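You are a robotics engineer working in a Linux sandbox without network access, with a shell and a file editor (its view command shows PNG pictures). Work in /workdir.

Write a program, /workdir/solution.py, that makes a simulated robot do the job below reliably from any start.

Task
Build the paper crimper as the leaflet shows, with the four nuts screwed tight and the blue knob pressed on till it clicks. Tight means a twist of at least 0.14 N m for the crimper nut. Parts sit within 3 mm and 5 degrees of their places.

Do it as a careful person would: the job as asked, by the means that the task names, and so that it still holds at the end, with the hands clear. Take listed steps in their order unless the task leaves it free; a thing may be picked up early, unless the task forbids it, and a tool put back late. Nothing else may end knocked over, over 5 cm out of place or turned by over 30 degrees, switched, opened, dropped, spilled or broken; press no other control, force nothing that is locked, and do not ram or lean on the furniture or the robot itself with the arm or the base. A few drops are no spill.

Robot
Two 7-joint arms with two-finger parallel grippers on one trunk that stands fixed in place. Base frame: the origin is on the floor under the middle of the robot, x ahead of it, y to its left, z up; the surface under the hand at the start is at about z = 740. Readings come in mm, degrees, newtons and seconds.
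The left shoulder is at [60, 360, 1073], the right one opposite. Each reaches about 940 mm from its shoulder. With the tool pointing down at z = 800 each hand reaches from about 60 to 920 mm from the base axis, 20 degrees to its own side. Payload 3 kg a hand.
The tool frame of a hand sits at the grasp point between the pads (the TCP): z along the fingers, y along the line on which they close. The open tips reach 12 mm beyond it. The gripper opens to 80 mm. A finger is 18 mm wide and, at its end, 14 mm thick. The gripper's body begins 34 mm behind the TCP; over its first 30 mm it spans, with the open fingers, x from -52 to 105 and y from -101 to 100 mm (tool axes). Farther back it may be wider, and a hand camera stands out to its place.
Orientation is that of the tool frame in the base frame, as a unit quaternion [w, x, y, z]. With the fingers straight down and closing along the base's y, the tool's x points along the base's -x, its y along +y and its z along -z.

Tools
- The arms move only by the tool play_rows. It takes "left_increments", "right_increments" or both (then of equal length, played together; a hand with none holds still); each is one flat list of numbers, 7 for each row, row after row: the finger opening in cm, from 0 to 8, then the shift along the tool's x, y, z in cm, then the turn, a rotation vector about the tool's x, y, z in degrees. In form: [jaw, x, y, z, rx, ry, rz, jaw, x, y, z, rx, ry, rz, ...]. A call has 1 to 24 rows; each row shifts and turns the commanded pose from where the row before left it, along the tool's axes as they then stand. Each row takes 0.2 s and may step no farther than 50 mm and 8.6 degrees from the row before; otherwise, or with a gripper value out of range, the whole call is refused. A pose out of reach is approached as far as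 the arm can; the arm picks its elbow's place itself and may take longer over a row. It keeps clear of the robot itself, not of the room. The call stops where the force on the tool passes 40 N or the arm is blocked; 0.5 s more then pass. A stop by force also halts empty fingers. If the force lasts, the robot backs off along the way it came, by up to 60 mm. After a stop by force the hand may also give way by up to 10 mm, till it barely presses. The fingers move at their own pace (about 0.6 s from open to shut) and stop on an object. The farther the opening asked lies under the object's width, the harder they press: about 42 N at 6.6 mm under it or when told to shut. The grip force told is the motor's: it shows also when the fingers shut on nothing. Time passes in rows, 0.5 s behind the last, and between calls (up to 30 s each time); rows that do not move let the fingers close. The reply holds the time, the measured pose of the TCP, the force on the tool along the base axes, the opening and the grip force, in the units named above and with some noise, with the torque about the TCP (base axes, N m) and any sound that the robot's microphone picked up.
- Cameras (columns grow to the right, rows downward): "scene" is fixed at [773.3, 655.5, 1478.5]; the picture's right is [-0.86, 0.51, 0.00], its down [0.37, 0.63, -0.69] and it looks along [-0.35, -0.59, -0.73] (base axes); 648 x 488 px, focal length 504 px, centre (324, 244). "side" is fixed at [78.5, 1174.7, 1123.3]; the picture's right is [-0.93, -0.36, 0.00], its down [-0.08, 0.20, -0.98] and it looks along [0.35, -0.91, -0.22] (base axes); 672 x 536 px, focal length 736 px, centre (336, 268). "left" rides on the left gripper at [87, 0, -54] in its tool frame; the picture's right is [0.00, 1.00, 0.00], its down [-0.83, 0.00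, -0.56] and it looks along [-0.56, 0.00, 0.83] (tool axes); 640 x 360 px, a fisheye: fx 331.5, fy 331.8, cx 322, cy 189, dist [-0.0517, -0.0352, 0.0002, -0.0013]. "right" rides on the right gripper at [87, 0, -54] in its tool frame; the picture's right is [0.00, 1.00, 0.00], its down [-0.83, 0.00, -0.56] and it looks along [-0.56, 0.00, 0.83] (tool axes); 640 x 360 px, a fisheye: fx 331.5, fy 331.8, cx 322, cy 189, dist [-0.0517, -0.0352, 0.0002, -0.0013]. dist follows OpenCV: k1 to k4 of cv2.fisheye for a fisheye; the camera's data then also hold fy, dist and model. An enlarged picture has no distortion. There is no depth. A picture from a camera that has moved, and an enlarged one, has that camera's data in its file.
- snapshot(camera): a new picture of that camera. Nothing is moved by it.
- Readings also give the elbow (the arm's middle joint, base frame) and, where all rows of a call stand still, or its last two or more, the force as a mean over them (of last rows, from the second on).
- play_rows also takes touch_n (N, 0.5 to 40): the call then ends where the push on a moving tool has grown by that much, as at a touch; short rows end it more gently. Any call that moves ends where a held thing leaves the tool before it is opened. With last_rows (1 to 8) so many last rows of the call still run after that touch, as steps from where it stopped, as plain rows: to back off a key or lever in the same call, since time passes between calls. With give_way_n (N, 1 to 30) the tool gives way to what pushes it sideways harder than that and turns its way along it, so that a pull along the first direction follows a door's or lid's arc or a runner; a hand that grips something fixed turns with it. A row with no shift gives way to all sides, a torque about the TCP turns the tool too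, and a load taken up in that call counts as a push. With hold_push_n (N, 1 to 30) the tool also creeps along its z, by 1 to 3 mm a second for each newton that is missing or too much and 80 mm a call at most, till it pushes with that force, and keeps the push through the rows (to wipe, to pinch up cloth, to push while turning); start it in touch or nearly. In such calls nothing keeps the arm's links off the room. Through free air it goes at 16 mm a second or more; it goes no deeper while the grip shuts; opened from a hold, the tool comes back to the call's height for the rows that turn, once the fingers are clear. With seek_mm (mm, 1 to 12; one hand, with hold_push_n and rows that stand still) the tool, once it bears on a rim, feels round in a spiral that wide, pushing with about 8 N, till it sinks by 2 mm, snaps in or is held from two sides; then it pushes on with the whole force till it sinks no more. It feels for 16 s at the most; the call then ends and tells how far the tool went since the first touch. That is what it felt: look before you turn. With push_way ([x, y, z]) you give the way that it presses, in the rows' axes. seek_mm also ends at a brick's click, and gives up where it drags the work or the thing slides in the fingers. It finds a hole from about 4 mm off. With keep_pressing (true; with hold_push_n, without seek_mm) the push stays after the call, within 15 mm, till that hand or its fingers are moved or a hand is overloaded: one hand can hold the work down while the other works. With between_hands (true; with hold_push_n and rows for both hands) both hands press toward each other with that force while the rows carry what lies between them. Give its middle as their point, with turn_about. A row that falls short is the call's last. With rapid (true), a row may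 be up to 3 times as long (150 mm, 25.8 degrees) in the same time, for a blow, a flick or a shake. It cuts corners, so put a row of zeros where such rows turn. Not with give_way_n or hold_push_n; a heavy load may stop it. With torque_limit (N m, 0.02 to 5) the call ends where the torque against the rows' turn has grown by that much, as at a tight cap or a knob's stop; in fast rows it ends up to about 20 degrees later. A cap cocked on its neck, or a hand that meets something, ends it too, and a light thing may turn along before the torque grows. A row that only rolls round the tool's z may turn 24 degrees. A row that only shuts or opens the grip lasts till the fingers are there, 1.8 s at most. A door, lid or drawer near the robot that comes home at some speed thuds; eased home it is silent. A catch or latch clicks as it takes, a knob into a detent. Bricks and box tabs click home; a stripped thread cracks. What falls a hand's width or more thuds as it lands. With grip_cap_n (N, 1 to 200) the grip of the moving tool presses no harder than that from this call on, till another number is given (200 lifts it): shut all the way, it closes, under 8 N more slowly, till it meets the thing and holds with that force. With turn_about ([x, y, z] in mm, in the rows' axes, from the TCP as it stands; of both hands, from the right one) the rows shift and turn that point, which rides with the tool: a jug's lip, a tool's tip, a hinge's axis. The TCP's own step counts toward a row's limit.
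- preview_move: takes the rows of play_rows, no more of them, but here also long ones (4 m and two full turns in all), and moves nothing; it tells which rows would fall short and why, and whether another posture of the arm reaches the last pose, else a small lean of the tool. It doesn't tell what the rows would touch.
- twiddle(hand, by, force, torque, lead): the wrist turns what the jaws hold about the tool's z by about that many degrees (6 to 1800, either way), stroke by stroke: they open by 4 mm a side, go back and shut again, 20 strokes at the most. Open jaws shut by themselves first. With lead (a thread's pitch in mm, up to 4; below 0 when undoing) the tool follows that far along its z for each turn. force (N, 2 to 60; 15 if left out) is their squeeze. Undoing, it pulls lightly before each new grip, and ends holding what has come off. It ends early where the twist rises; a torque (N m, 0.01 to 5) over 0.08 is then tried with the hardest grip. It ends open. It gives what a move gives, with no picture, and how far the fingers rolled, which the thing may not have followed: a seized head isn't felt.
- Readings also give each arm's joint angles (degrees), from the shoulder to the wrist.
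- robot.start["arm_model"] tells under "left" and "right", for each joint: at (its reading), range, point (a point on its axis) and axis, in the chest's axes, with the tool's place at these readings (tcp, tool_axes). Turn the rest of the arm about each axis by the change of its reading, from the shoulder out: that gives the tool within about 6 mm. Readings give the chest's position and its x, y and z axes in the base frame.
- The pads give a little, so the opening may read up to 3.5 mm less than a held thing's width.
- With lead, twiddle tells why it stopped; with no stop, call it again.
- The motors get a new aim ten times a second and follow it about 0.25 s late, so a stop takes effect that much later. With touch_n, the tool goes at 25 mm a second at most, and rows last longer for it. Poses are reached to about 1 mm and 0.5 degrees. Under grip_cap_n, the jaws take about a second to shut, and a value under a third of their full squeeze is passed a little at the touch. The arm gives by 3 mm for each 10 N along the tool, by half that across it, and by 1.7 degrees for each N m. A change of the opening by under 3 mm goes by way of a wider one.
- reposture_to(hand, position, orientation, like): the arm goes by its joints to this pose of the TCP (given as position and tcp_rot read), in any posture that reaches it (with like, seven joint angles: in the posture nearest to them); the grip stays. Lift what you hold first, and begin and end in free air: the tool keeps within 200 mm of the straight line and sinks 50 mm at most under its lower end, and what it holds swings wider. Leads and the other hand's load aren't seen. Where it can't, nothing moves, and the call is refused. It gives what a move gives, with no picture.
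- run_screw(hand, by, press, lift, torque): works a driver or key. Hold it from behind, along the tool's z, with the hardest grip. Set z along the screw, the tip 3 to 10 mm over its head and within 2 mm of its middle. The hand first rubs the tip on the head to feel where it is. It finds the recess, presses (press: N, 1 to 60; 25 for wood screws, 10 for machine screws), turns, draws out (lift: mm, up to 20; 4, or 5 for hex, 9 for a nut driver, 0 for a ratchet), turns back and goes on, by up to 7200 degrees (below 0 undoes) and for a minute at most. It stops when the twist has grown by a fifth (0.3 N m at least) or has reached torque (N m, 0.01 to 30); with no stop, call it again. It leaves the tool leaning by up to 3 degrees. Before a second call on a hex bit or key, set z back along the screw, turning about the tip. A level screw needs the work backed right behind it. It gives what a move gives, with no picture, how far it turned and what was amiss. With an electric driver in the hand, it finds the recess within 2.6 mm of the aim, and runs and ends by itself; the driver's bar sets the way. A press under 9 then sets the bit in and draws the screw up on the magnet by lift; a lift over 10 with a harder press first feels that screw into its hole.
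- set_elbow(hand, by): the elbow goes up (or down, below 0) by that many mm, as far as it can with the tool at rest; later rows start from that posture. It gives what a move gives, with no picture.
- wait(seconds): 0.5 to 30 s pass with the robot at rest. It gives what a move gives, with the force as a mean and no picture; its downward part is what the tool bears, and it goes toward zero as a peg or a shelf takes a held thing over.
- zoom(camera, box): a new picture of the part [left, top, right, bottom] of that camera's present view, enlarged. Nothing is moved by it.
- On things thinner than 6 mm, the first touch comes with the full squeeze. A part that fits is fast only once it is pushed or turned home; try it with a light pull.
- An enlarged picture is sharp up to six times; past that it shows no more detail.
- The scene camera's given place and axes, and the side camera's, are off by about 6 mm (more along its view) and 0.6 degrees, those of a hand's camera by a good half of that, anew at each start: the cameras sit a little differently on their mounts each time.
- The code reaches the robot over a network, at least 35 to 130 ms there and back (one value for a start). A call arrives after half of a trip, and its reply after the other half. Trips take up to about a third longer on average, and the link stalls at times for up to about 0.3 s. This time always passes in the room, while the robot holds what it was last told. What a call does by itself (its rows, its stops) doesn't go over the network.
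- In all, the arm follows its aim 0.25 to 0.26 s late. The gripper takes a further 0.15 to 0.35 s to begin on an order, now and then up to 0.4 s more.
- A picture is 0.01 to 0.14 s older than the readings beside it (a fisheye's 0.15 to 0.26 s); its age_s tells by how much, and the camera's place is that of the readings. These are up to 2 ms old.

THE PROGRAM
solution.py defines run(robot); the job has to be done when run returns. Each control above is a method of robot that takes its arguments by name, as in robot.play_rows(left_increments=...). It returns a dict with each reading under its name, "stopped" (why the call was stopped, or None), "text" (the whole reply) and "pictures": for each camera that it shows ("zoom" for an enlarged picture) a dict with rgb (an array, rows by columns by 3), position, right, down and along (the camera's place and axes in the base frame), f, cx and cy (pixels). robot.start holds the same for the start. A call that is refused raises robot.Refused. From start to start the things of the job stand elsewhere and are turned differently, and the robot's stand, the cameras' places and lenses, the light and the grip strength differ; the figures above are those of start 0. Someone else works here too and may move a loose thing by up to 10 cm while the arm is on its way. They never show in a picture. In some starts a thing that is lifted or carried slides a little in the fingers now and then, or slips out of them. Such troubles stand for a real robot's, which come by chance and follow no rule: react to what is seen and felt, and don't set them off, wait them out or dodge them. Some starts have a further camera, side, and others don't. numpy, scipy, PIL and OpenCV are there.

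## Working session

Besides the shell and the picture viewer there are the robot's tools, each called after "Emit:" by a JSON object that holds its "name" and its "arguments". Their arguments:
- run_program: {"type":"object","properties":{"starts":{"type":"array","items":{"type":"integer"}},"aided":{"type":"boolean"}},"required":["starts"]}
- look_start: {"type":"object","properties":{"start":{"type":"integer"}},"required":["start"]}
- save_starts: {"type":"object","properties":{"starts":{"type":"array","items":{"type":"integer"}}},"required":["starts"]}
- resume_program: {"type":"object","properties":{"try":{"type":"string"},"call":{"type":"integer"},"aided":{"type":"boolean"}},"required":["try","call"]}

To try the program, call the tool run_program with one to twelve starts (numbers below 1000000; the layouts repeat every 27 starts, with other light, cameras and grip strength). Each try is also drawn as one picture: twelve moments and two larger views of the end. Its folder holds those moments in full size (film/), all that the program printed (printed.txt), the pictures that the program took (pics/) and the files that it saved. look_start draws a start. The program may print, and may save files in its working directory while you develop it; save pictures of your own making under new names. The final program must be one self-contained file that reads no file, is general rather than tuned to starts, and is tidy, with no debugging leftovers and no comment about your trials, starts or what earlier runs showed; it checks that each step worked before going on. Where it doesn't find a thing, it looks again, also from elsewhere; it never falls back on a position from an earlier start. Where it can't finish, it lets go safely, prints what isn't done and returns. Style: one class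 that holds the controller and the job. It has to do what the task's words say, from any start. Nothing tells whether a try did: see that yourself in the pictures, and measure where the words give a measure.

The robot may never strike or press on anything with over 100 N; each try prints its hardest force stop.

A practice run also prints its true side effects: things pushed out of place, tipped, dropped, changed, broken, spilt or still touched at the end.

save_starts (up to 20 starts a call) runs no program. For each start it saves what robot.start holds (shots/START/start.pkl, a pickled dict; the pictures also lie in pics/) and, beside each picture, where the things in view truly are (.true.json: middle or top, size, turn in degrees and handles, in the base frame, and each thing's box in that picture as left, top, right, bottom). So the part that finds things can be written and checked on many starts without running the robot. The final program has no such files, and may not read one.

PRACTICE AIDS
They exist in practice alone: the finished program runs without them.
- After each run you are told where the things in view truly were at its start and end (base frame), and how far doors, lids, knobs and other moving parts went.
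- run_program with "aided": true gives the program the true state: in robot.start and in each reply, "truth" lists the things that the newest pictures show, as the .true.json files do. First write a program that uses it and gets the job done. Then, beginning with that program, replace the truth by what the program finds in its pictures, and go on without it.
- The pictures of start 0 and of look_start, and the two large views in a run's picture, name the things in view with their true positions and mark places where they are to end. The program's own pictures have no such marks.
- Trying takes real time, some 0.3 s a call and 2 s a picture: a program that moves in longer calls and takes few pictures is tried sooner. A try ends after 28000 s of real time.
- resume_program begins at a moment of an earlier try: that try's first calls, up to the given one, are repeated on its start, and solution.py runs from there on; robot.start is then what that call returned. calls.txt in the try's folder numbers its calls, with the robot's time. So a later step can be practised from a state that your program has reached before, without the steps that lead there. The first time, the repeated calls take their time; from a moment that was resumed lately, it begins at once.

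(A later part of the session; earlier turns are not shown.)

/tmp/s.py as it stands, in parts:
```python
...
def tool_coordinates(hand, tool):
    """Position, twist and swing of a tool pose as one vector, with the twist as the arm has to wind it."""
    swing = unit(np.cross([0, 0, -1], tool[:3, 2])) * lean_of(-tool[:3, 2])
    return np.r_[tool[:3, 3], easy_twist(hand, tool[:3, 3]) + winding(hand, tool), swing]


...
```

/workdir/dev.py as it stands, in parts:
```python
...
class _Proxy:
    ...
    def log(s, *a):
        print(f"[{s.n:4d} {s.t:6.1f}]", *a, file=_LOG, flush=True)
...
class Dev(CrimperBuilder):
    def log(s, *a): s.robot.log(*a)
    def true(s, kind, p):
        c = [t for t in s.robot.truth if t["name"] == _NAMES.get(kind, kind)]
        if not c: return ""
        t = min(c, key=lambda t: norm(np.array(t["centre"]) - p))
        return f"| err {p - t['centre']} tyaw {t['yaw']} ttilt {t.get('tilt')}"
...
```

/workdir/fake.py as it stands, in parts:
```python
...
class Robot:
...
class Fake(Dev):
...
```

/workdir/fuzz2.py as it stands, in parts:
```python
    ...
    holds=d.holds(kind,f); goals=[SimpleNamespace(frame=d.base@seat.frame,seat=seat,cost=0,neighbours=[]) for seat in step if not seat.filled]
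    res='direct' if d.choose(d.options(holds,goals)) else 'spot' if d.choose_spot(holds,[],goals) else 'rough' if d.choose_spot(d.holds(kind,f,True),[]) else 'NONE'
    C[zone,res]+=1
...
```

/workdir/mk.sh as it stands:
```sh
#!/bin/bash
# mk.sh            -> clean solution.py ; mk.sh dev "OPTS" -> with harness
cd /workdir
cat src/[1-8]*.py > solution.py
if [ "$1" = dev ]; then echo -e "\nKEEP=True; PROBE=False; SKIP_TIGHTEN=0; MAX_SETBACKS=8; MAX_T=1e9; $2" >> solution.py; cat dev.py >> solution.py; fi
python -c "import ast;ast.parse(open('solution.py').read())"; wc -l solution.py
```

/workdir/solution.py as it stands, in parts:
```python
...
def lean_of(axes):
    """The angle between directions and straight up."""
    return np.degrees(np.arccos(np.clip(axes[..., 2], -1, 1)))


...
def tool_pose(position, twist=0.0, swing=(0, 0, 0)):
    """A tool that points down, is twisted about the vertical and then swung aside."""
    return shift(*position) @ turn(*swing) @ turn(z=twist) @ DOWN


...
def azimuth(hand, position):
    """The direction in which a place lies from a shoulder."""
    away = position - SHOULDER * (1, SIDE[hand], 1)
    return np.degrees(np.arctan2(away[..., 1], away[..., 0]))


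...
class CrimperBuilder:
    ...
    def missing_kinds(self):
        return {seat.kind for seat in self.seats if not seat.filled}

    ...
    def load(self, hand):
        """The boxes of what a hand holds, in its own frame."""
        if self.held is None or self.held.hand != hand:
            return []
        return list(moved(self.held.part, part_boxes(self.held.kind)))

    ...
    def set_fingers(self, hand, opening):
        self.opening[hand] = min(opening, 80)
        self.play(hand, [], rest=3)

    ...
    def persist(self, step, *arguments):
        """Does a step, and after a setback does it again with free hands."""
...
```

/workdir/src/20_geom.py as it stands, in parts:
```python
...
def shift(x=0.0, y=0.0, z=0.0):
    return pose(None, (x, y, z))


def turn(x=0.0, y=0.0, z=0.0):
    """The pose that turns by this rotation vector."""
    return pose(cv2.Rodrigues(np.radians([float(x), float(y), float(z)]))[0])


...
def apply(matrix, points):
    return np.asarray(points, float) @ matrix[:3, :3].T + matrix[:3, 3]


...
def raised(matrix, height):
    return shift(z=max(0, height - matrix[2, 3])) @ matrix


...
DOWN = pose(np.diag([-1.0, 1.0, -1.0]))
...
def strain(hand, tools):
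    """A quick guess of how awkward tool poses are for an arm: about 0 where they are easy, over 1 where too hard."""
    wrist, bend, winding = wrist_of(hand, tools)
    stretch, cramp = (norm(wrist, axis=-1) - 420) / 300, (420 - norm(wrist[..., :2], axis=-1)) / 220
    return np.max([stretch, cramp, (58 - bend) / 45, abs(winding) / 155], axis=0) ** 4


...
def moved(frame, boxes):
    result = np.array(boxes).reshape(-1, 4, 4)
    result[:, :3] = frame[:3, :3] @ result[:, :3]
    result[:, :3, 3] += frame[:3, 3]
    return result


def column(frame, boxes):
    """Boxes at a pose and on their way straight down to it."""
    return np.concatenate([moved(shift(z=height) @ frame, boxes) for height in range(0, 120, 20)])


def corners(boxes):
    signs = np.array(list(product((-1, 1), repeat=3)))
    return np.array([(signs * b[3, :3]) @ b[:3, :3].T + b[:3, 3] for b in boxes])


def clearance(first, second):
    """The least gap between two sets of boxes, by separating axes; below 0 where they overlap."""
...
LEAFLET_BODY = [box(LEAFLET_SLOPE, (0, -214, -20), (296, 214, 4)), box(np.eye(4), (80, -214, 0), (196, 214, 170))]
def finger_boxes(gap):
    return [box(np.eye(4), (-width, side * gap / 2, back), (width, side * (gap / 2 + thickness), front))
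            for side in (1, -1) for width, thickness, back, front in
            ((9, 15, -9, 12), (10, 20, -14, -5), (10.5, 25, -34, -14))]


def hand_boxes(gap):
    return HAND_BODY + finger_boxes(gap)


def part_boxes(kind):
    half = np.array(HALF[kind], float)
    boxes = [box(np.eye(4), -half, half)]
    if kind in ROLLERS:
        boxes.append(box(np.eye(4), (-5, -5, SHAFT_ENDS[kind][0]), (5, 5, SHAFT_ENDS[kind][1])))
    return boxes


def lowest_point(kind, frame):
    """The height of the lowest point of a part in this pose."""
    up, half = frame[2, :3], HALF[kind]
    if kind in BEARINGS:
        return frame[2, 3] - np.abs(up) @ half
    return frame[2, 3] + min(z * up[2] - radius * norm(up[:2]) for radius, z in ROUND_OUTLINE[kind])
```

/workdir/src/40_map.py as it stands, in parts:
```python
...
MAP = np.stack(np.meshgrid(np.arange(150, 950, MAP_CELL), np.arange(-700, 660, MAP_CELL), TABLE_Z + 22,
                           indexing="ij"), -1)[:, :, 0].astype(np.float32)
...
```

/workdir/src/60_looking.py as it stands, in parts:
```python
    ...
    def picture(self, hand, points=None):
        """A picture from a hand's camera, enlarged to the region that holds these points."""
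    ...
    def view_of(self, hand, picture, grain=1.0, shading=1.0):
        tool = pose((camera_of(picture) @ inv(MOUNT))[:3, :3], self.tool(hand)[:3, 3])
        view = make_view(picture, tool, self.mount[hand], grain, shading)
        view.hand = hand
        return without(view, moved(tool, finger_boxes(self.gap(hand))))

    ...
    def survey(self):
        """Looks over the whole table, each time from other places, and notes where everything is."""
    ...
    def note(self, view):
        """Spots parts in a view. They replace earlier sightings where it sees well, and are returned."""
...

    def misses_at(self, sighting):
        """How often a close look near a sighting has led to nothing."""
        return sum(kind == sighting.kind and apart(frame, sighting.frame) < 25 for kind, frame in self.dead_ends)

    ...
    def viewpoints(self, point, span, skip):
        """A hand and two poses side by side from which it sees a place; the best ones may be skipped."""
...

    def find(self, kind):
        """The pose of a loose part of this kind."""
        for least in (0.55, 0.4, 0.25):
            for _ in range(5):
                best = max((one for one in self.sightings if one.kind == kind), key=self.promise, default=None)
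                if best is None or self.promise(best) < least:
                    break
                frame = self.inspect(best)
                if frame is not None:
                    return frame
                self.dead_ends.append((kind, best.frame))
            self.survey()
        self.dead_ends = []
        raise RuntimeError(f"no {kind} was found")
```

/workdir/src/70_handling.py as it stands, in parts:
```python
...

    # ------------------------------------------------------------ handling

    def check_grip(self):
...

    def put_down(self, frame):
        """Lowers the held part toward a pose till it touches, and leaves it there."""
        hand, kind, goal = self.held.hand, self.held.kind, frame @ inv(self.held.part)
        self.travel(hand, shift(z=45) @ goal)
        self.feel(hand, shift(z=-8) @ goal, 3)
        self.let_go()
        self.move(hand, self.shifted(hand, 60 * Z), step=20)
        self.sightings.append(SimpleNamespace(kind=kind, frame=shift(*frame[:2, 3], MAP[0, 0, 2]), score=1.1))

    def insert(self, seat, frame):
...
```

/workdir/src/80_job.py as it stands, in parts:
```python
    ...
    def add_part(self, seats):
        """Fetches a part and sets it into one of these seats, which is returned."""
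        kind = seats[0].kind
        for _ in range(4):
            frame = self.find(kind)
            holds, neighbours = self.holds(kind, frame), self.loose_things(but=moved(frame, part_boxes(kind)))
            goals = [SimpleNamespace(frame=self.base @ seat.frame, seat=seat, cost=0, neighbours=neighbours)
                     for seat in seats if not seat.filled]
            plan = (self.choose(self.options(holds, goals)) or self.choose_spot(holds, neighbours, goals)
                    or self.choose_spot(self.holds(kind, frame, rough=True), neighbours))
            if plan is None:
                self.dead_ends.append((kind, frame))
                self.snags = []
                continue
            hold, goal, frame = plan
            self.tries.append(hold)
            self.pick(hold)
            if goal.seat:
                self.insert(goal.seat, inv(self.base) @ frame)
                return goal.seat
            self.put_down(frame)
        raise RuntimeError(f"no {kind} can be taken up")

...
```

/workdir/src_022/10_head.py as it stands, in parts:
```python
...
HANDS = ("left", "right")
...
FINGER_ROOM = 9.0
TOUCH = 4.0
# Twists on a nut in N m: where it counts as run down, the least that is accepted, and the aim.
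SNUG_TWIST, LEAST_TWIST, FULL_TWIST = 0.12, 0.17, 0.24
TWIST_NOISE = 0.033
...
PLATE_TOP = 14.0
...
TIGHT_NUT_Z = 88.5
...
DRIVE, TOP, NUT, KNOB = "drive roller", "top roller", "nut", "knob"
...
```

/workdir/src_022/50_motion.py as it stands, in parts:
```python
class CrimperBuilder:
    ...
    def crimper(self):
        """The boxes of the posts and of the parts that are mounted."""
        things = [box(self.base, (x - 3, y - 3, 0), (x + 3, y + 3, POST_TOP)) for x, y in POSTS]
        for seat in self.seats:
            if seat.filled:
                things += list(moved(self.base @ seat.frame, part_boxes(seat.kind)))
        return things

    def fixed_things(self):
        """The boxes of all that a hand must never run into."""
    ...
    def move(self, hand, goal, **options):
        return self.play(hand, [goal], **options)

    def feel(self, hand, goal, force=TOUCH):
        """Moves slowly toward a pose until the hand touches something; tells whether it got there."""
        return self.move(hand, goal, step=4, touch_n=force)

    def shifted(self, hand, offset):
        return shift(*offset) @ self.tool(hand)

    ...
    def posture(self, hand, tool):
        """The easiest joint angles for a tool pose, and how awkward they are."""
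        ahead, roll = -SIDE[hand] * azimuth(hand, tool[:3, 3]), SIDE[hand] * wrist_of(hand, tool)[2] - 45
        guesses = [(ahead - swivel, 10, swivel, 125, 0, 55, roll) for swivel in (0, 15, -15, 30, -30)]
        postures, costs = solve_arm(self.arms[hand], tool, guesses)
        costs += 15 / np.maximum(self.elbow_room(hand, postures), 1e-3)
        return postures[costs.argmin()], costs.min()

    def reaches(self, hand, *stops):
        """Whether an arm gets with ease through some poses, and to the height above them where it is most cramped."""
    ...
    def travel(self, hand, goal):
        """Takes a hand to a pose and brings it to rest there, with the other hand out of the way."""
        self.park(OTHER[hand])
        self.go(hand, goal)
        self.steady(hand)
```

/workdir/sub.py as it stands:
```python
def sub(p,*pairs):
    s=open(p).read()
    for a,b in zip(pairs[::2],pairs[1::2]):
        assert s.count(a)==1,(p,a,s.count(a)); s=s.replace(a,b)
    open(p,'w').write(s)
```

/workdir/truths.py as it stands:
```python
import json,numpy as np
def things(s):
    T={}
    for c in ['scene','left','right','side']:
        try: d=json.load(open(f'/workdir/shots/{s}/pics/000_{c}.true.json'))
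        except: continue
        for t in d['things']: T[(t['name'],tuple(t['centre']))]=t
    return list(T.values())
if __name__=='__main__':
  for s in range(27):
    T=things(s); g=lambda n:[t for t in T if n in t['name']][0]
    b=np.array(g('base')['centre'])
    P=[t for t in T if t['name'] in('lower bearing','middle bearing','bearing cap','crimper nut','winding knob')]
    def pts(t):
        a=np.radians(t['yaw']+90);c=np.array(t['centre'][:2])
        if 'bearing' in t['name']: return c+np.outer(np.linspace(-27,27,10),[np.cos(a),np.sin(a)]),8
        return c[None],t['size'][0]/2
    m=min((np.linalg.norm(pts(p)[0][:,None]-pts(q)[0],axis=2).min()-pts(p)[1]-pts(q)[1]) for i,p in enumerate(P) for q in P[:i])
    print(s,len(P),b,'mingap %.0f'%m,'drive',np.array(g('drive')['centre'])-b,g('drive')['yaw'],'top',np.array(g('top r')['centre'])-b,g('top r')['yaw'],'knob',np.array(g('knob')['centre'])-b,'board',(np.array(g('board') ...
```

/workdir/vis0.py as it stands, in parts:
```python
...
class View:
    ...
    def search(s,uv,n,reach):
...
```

```bash
cd /workdir; python - <<'EOF'
from sub import sub
sub('src/70_handling.py','''    # ------------------------------------------------------------ handling
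''','''    def drags(self, kind, frame):
        """The ways to set shut fingertips on a part and pull it into the open: a cost, a hand, a pose and a pull."""
        top = frame[:3, 3] + (frame[2, 3] - lowest_point(kind, frame)) * Z
        things, near, found = self.fixed_things(), self.crimper() + list(moved(self.leaflet, LEAFLET_BODY)), []
        for way, lean, twist in product(range(0, 360, 30), (15, 30, 45, 60), range(0, 360, 30)):
            tool, pull = turn(z=way) @ turn(y=lean) @ turn(z=twist) @ DOWN, turn(z=way)[:3, 0] * DRAG
            tips = corners(moved(tool, finger_boxes(0))).reshape(-1, 3)
            tool = shift(*top - tips[tips[:, 2] < tips[:, 2].min() + 3].mean(0)) @ tool
            room = clearance(moved(shift(*pull) @ frame, part_boxes(kind)), near)
            if room > 15 and all(clearance(column(shift(*pull * part) @ tool, hand_boxes(0)), things) > 3
                                 for part in (0, 0.3, 0.6, 1)):
                found += [(strain(hand, tool) + lean / 150 - min(room, 60) / 60, hand, tool, pull) for hand in HANDS]
        return sorted(found, key=lambda option: option[0])

    # ------------------------------------------------------------ handling
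''','''    def put_down(self, frame):''','''    def drag(self, kind, frame):
        """Pulls a part that cannot be gripped out into the open; tells whether there was a way to."""
        for _, hand, tool, pull in self.drags(kind, frame)[:30]:
            if self.reaches(hand, tool):
                self.opening[hand] = 0
                self.travel(hand, shift(z=25) @ tool)
                self.feel(hand, shift(z=-8) @ tool, 3)
                self.move(hand, self.shifted(hand, pull), step=4, hold_push_n=3, push_way=(-tool[2, :3]).tolist())
                self.move(hand, self.shifted(hand, 40 * Z), step=20)
                self.expect(kind, shift(*pull / 2) @ frame)
                return True
        return False

    def put_down(self, frame):''','''        self.sightings.append(SimpleNamespace(kind=kind, frame=shift(*frame[:2, 3], MAP[0, 0, 2]), score=1.1))
''','''        self.expect(kind, frame)
''')
sub('src/10_head.py','TOUCH = 4.0\n','TOUCH = 4.0\nDRAG = 60.0\n')
sub('src/80_job.py','''                self.dead_ends.append((kind, frame))
                self.snags = []
''','''                self.snags = []
                if not self.drag(kind, frame):
                    self.dead_ends.append((kind, frame))
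''')
sub('src/60_looking.py','''    def misses_at(self, sighting):''','''    def expect(self, kind, frame):
        """Notes where a part has just been left, so that it is looked for there first."""
        self.sightings.append(SimpleNamespace(kind=kind, frame=shift(*frame[:2, 3], MAP[0, 0, 2]), score=1.1))

    def misses_at(self, sighting):''','''    def find(self, kind):''','''    def look_round_crimper(self):
        """Spots parts close to the crimper, which hides them from a survey."""
        for x, y in ((50, 30), (50, -30), (-50, 0)):
            hand, stops = self.viewpoints(apply(self.base, (x, y, PLATE_TOP)), 120, self.surveys % 3)
            for stop in stops:
                self.opening[hand] = 80
                self.travel(hand, stop)
                self.note(self.view_of(hand, self.picture(hand)))

    def find(self, kind):''','''        for least in (0.55, 0.4, 0.25):
''','''        for least, search in ((0.55, self.survey), (0.5, self.look_round_crimper), (0.4, self.survey),
                              (0.35, self.look_round_crimper), (0.25, self.survey)):
''','''                self.dead_ends.append((kind, best.frame))
            self.survey()
''','''                self.dead_ends.append((kind, best.frame))
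            search()
''')
sub('fuzz2.py',"else 'NONE'","else 'drag' if any(d.reaches(h,t) for _,h,t,_ in d.drags(kind,f)[:30]) else 'NONE'")
EOF
./mk.sh; export OPENBLAS_NUM_THREADS=1 OMP_NUM_THREADS=1; time (timeout 200 python fuzz2.py nut 2 50 > /tmp/k.txt 2>&1 & timeout 200 python fuzz2.py nut 1 50 > /tmp/n.txt 2>&1; wait); cat /tmp/k.txt /tmp/n.txt | sed 's/np.str_//g'
```

```text
1555 solution.py
2 layout 22 [ 498. -130.] at [37. 29.] tilt 180 head -54 axis az -144 NONE 0 0 2s
17 layout 6 [ 598. -180.] at [37. 10.] tilt 0 head -103 axis az 0 NONE 0 0 2s
34 layout 25 [ 598. -130.] at [-31. -33.] tilt 56 head 20 axis az -70 NONE 0 0 1s
35 layout 26 [ 498. -130.] at [-23. -10.] tilt 56 head 80 axis az -10 NONE 0 0 1s
41 layout 3 [448. -30.] at [ 30. -26.] tilt 90 head 132 axis az 42 NONE 0 0 2s
nut [((('base'), 'direct'), 7), ((('base'), 'rough'), 2), ((('base'), 'spot'), 10), ((('leaf'), 'direct'), 9), ((('leaf'), 'rough'), 3), ((('leaf'), 'spot'), 6), ((('plate'), 'NONE'), 5), ((('plate'), 'direct'), 2), ((('plate'), 'drag'), 3), ((('plate'), 'rough'), 1), ((('plate'), 'spot'), 2)]
1 layout 12 [448. -30.] at [ 31. -15.] tilt 180 head -162 axis az 108 NONE 0 0 2s
10 layout 26 [ 498. -130.] at [35. 22.] tilt 56 head -68 axis az -158 NONE 0 0 1s
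13 layout 26 [ 498. -130.] at [33. 37.] tilt 56 head 131 axis az 41 NONE 0 0 2s
17 layout 11 [448. -80.] at [ 27. -34.] tilt 180 head -83 axis az -173 NONE 0 0 2s
27 layout 6 [ 598. -180.] at [-41.  76.] tilt 90 head -166 axis az 104 NONE 0 4 3s
nut [((('base'), 'direct'), 6), ((('base'), 'rough'), 2), ((('base'), 'spot'), 6), ((('leaf'), 'direct'), 11), ((('leaf'), 'rough'), 3), ((('leaf'), 'spot'), 7), ((('plate'), 'NONE'), 5), ((('plate'), 'drag'), 5), ((('plate'), 'rough'), 2), ((('plate'), 'spot'), 3)]
real	1m7.046s
user	2m7.106s
sys	0m0.129s
```

```bash
cd /workdir; cat > t_drag.py <<'EOF'
from fake import *
import fake
fake._LOG=open('/dev/null','w')
for n,p,tilt in ((22,(37,29),180),(6,(37,10),0),(12,(31,-15),180),(25,(-31,-33),56),(26,(-23,-10),56)):
    d=Fake(fake._Proxy(Robot(n))); d.n=n; d.spots=0; d.survey(); d.level={h:749 for h in HANDS}
    for s in d.seats[:-2]:
        s.filled=s.done=True
        if s.kind==NUT: s.frame[2,3]=TIGHT_NUT_Z
    f=d.board@shift(*p,0)@turn(x=tilt); f=shift(z=763-lowest_point(NUT,f))@f
    D=d.drags(NUT,f); print(n,p,len(D))
    for c,h,t,pull in D[:5]: print('   ',round(c,2),h,tool_coordinates(h,t),pull,round(strain(h,t),2),round(d.posture(h,t)[1],2),round(d.posture(h,raised(t,870))[1],2))
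EOF
python t_drag.py
```

```text
22 (37, 29) 0
6 (37, 10) 0
12 (31, -15) 0
25 (-31, -33) 0
26 (-23, -10) 0
```

```bash
cd /workdir; python - <<'EOF'
from sub import sub
sub('src/70_handling.py','(15, 30, 45, 60), range(0, 360, 30)):','(20, 28, 36, 45, 55), range(0, 360, 30)):',
'tool = shift(*top - tips[','tool = shift(*top + pull / 10 - tips[',
'''            if room > 15 and all(clearance(column(shift(*pull * part) @ tool, hand_boxes(0)), things) > 3
                                 for part in (0, 0.3, 0.6, 1)):''','''            if room > 10 and all(clearance(column(shift(*pull * part) @ tool, hand_boxes(0)), things) > 1.5
                                 for part in (0, 0.5, 1)):''')
sub('src/10_head.py','DRAG = 60.0','DRAG = 40.0')
sub('src/70_handling.py','self.expect(kind, shift(*pull / 2) @ frame)','self.expect(kind, shift(*pull * 0.7) @ frame)')
EOF
python t_drag.py
cat > stress2.py <<'EOF'

class Stress(Dev):
    testing = False
    def promise(s, x):
        if s.testing and x.kind == NUT and any(norm(x.frame[:2, 3] - o) < 28 for o in s.others): return -9
        return super().promise(x)
    def pick(s, hold):
        if s.testing and hold.kind == NUT and not s.others:
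            s.others = sorted(s.nuts, key=lambda p: norm(p - hold.tool[:2, 3]))[1:]
        super().pick(hold)
    def drag(s, kind, frame):
        ok = super().drag(kind, frame); s.log(" DRAG", ok); return ok
    def choose(s, options):
        p = super().choose(options)
        if p and p[0].rough: s.log("  ROUGH")
        return p
    def insert(s, seat, frame):
        if not s.testing: return super().insert(seat, frame)
        held, hand, rng = s.held, s.held.hand, s.rng
        s.log("RECOVERED", held.kind); s.recovered[held.kind] += 1
        for _ in range(600):
            zone = rng.choice(ZONES[held.kind])
            x, y = {"leaf": (rng.uniform(125, 155), rng.uniform(-230, 230)), "base": (rng.uniform(-70, 70), rng.uniform(-110, 110)), "plate": (rng.choice([-1, 1]) * rng.uniform(22, 36), rng.uniform(-40, 40)), "post": (rng.choice([-25, 25]) + rng.uniform(-9, 9), rng.choice([-55, 55]) + rng.uniform(-6, 6))}[zone]
            p = apply(s.base, (x, y, rng.uniform(40, 80) if zone == "leaf" else rng.uniform(60, 100) if zone == "plate" else rng.uniform(110, 150)))
            a = rng.uniform(0, 360); tilt = rng.uniform(0, 50 if zone == "leaf" else 25)
            tool = tool_pose(p, azimuth(hand, p) + rng.uniform(-110, 110), (tilt * np.cos(np.radians(a)), tilt * np.sin(np.radians(a)), 0))
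            if strain(hand, tool) > .8 or tool[2, 0] < -.3: continue
            if held.kind == KNOB and lean_of((tool @ held.part)[:3, 2]) < 40: continue
            if clearance(column(tool, hand_boxes(held.width + 14) + s.load(hand)), s.fixed_things()) < 5: continue
            if s.reaches(hand, tool): break
        s.travel(hand, tool)
        s.held = None; s.set_fingers(hand, held.width + 12)
        s.move(hand, s.shifted(hand, 60 * Z), rest=8)
        s.log("DROPPED", held.kind, zone, p - s.base[:3, 3])
        s.tries = []
    def note(s, view):
        if s.testing: _pk.dump(dict(base=s.base, board=s.board, leaflet=s.leaflet, mount=s.mount, colour=s.board_colour, shots=s.shots[-1:], truth=s.robot.truth), open(f"n{s.robot.n:04d}.pkl", "wb"))
        return super().note(view)
    def look_round_crimper(s):
        s.log("look round"); super().look_round_crimper()
        for k in s.missing_kinds(): s.log("  sightings", k, "; ".join(f"{x.frame[0, 3]:.0f},{x.frame[1, 3]:.0f} {s.promise(x):.2f}" for x in sorted(s.sightings, key=lambda x: -s.promise(x)) if x.kind == k and s.promise(x) > .3))
    def build(s):
        s.rng = np.random.default_rng(int(s.robot.start["left_position"][0] * 10) + SEED); s.recovered = {NUT: -1, KNOB: -1}; s.others = []
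        s.persist(s.get_ready)
        for seats in s.steps[:5]:
            for _ in seats: s.persist(s.fill, seats)
        s.nuts = [np.array(t["centre"][:2]) for t in s.robot.start["truth"] if t["name"] == "crimper nut"]
        s.testing, alive, t1 = True, [NUT, KNOB], _time.time()
        for trial in range(99):
            if not alive or _time.time() - _T0 > WALL: break
            kind = alive[trial % len(alive)]; s.setbacks = 0
            try: s.persist(s.add_part, [x for x in s.seats if x.kind == kind])
            except (RuntimeError, KeyboardInterrupt) as e:
                print("FAILED", kind, e); s.log("FAILED", kind); s.held = None; alive.remove(kind)
        print("recovered", s.recovered)
    def survey(s):
        if _time.time() - _T0 > WALL + 240: raise KeyboardInterrupt
        super().survey()

def run(robot):
    d = Stress(_Proxy(robot))
    try: d.build()
    except KeyboardInterrupt: print("dev stop")
    except Exception:
        d.log(_tb.format_exc()); print(_tb.format_exc()[-600:])
EOF
./mk.sh dev "MAX_SETBACKS=3; ZONES={KNOB:['leaf','leaf','leaf','base'], NUT:['plate','plate','post','base','leaf']}; WALL=2100; SEED=0"; cat stress2.py >> solution.py; python -c "import ast;ast.parse(open('solution.py').read())"; python - <<'EOF'
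import glob,json
for f in sorted(glob.glob('/workdir/shots/*/start.pkl'))[:27]:
    import pickle; s=pickle.load(open(f,'rb')); 
    d=f[:-9]; n=set()
    for j in glob.glob(d+'pics/*.true.json'):
        t=json.load(open(j)); t=t if isinstance(t,list) else t.get('things',t)
        n|={tuple(x['centre']) for x in t if x['name']=='crimper nut'}
    print(f.split('/')[-2],len(n),end='; ')
EOF
```

```text
22 (37, 29) 0
6 (37, 10) 4
    -0.12 right [ 632. -169.  798.   30.   18.   31.   -0.] [ 35. -20.   0.] 0.19 0.25 0.23
    0.18 right [ 632. -171.  798.  -30.  -18.   31.    0.] [35. 20.  0.] 0.36 0.31 0.29
    1.26 left [ 632. -171.  798.  -30.  -18.   31.    0.] [35. 20.  0.] 1.45 inf inf
    3.13 left [ 632. -169.  798.   30.   18.   31.   -0.] [ 35. -20.   0.] 3.44 inf inf
12 (31, -15) 2
    -0.18 right [483. -45. 793.  -0.   0.  36.  -0.] [40.  0.  0.] 0.05 0.22 0.21
    -0.07 left [483. -45. 793.  -0.   0.  36.  -0.] [40.  0.  0.] 0.15 0.22 0.2
25 (-31, -33) 10
    0.01 left [ 562. -155.  803.  150.   -0.  -55.    0.] [-40.   0.   0.] 0.06 0.23 0.22
    0.02 left [ 558. -163.  797.  180.   -0.  -55.    0.] [-40.   0.   0.] 0.07 0.23 0.22
    0.15 right [ 562. -155.  803.  150.   -0.  -55.    0.] [-40.   0.   0.] 0.2 0.41 0.39
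    0.15 right [ 558. -163.  797.  180.   -0.  -55.    0.] [-40.   0.   0.] 0.2 0.43 0.41
    0.31 left [ 558. -158.  803.  180.   28.  -48.    0.] [-35. -20.   0.] 0.27 0.24 0.22
26 (-23, -10) 2
    -0.15 left [ 466. -140.  797.  180.   -0.  -55.    0.] [-40.   0.   0.] 0.01 0.2 0.2
    -0.04 right [ 466. -140.  797.  180.   -0.  -55.    0.] [-40.   0.   0.] 0.12 0.33 0.39
1700 solution.py
0 4; 1 4; 10 4; 11 4; 12 4; 13 4; 14 4; 15 4; 16 4; 17 4; 18 4; 19 4; 2 4; 20 4; 21 4; 22 4; 23 4; 24 4; 25 4; 26 4; 27 4; 28 4; 29 4; 3 4; 30 4; 31 4; 32 4; 
```

```bash
cd /workdir; sed -i 's/WALL=2100/WALL=2400/' solution.py; cp -r src src_025
```

```text
(no output)
```

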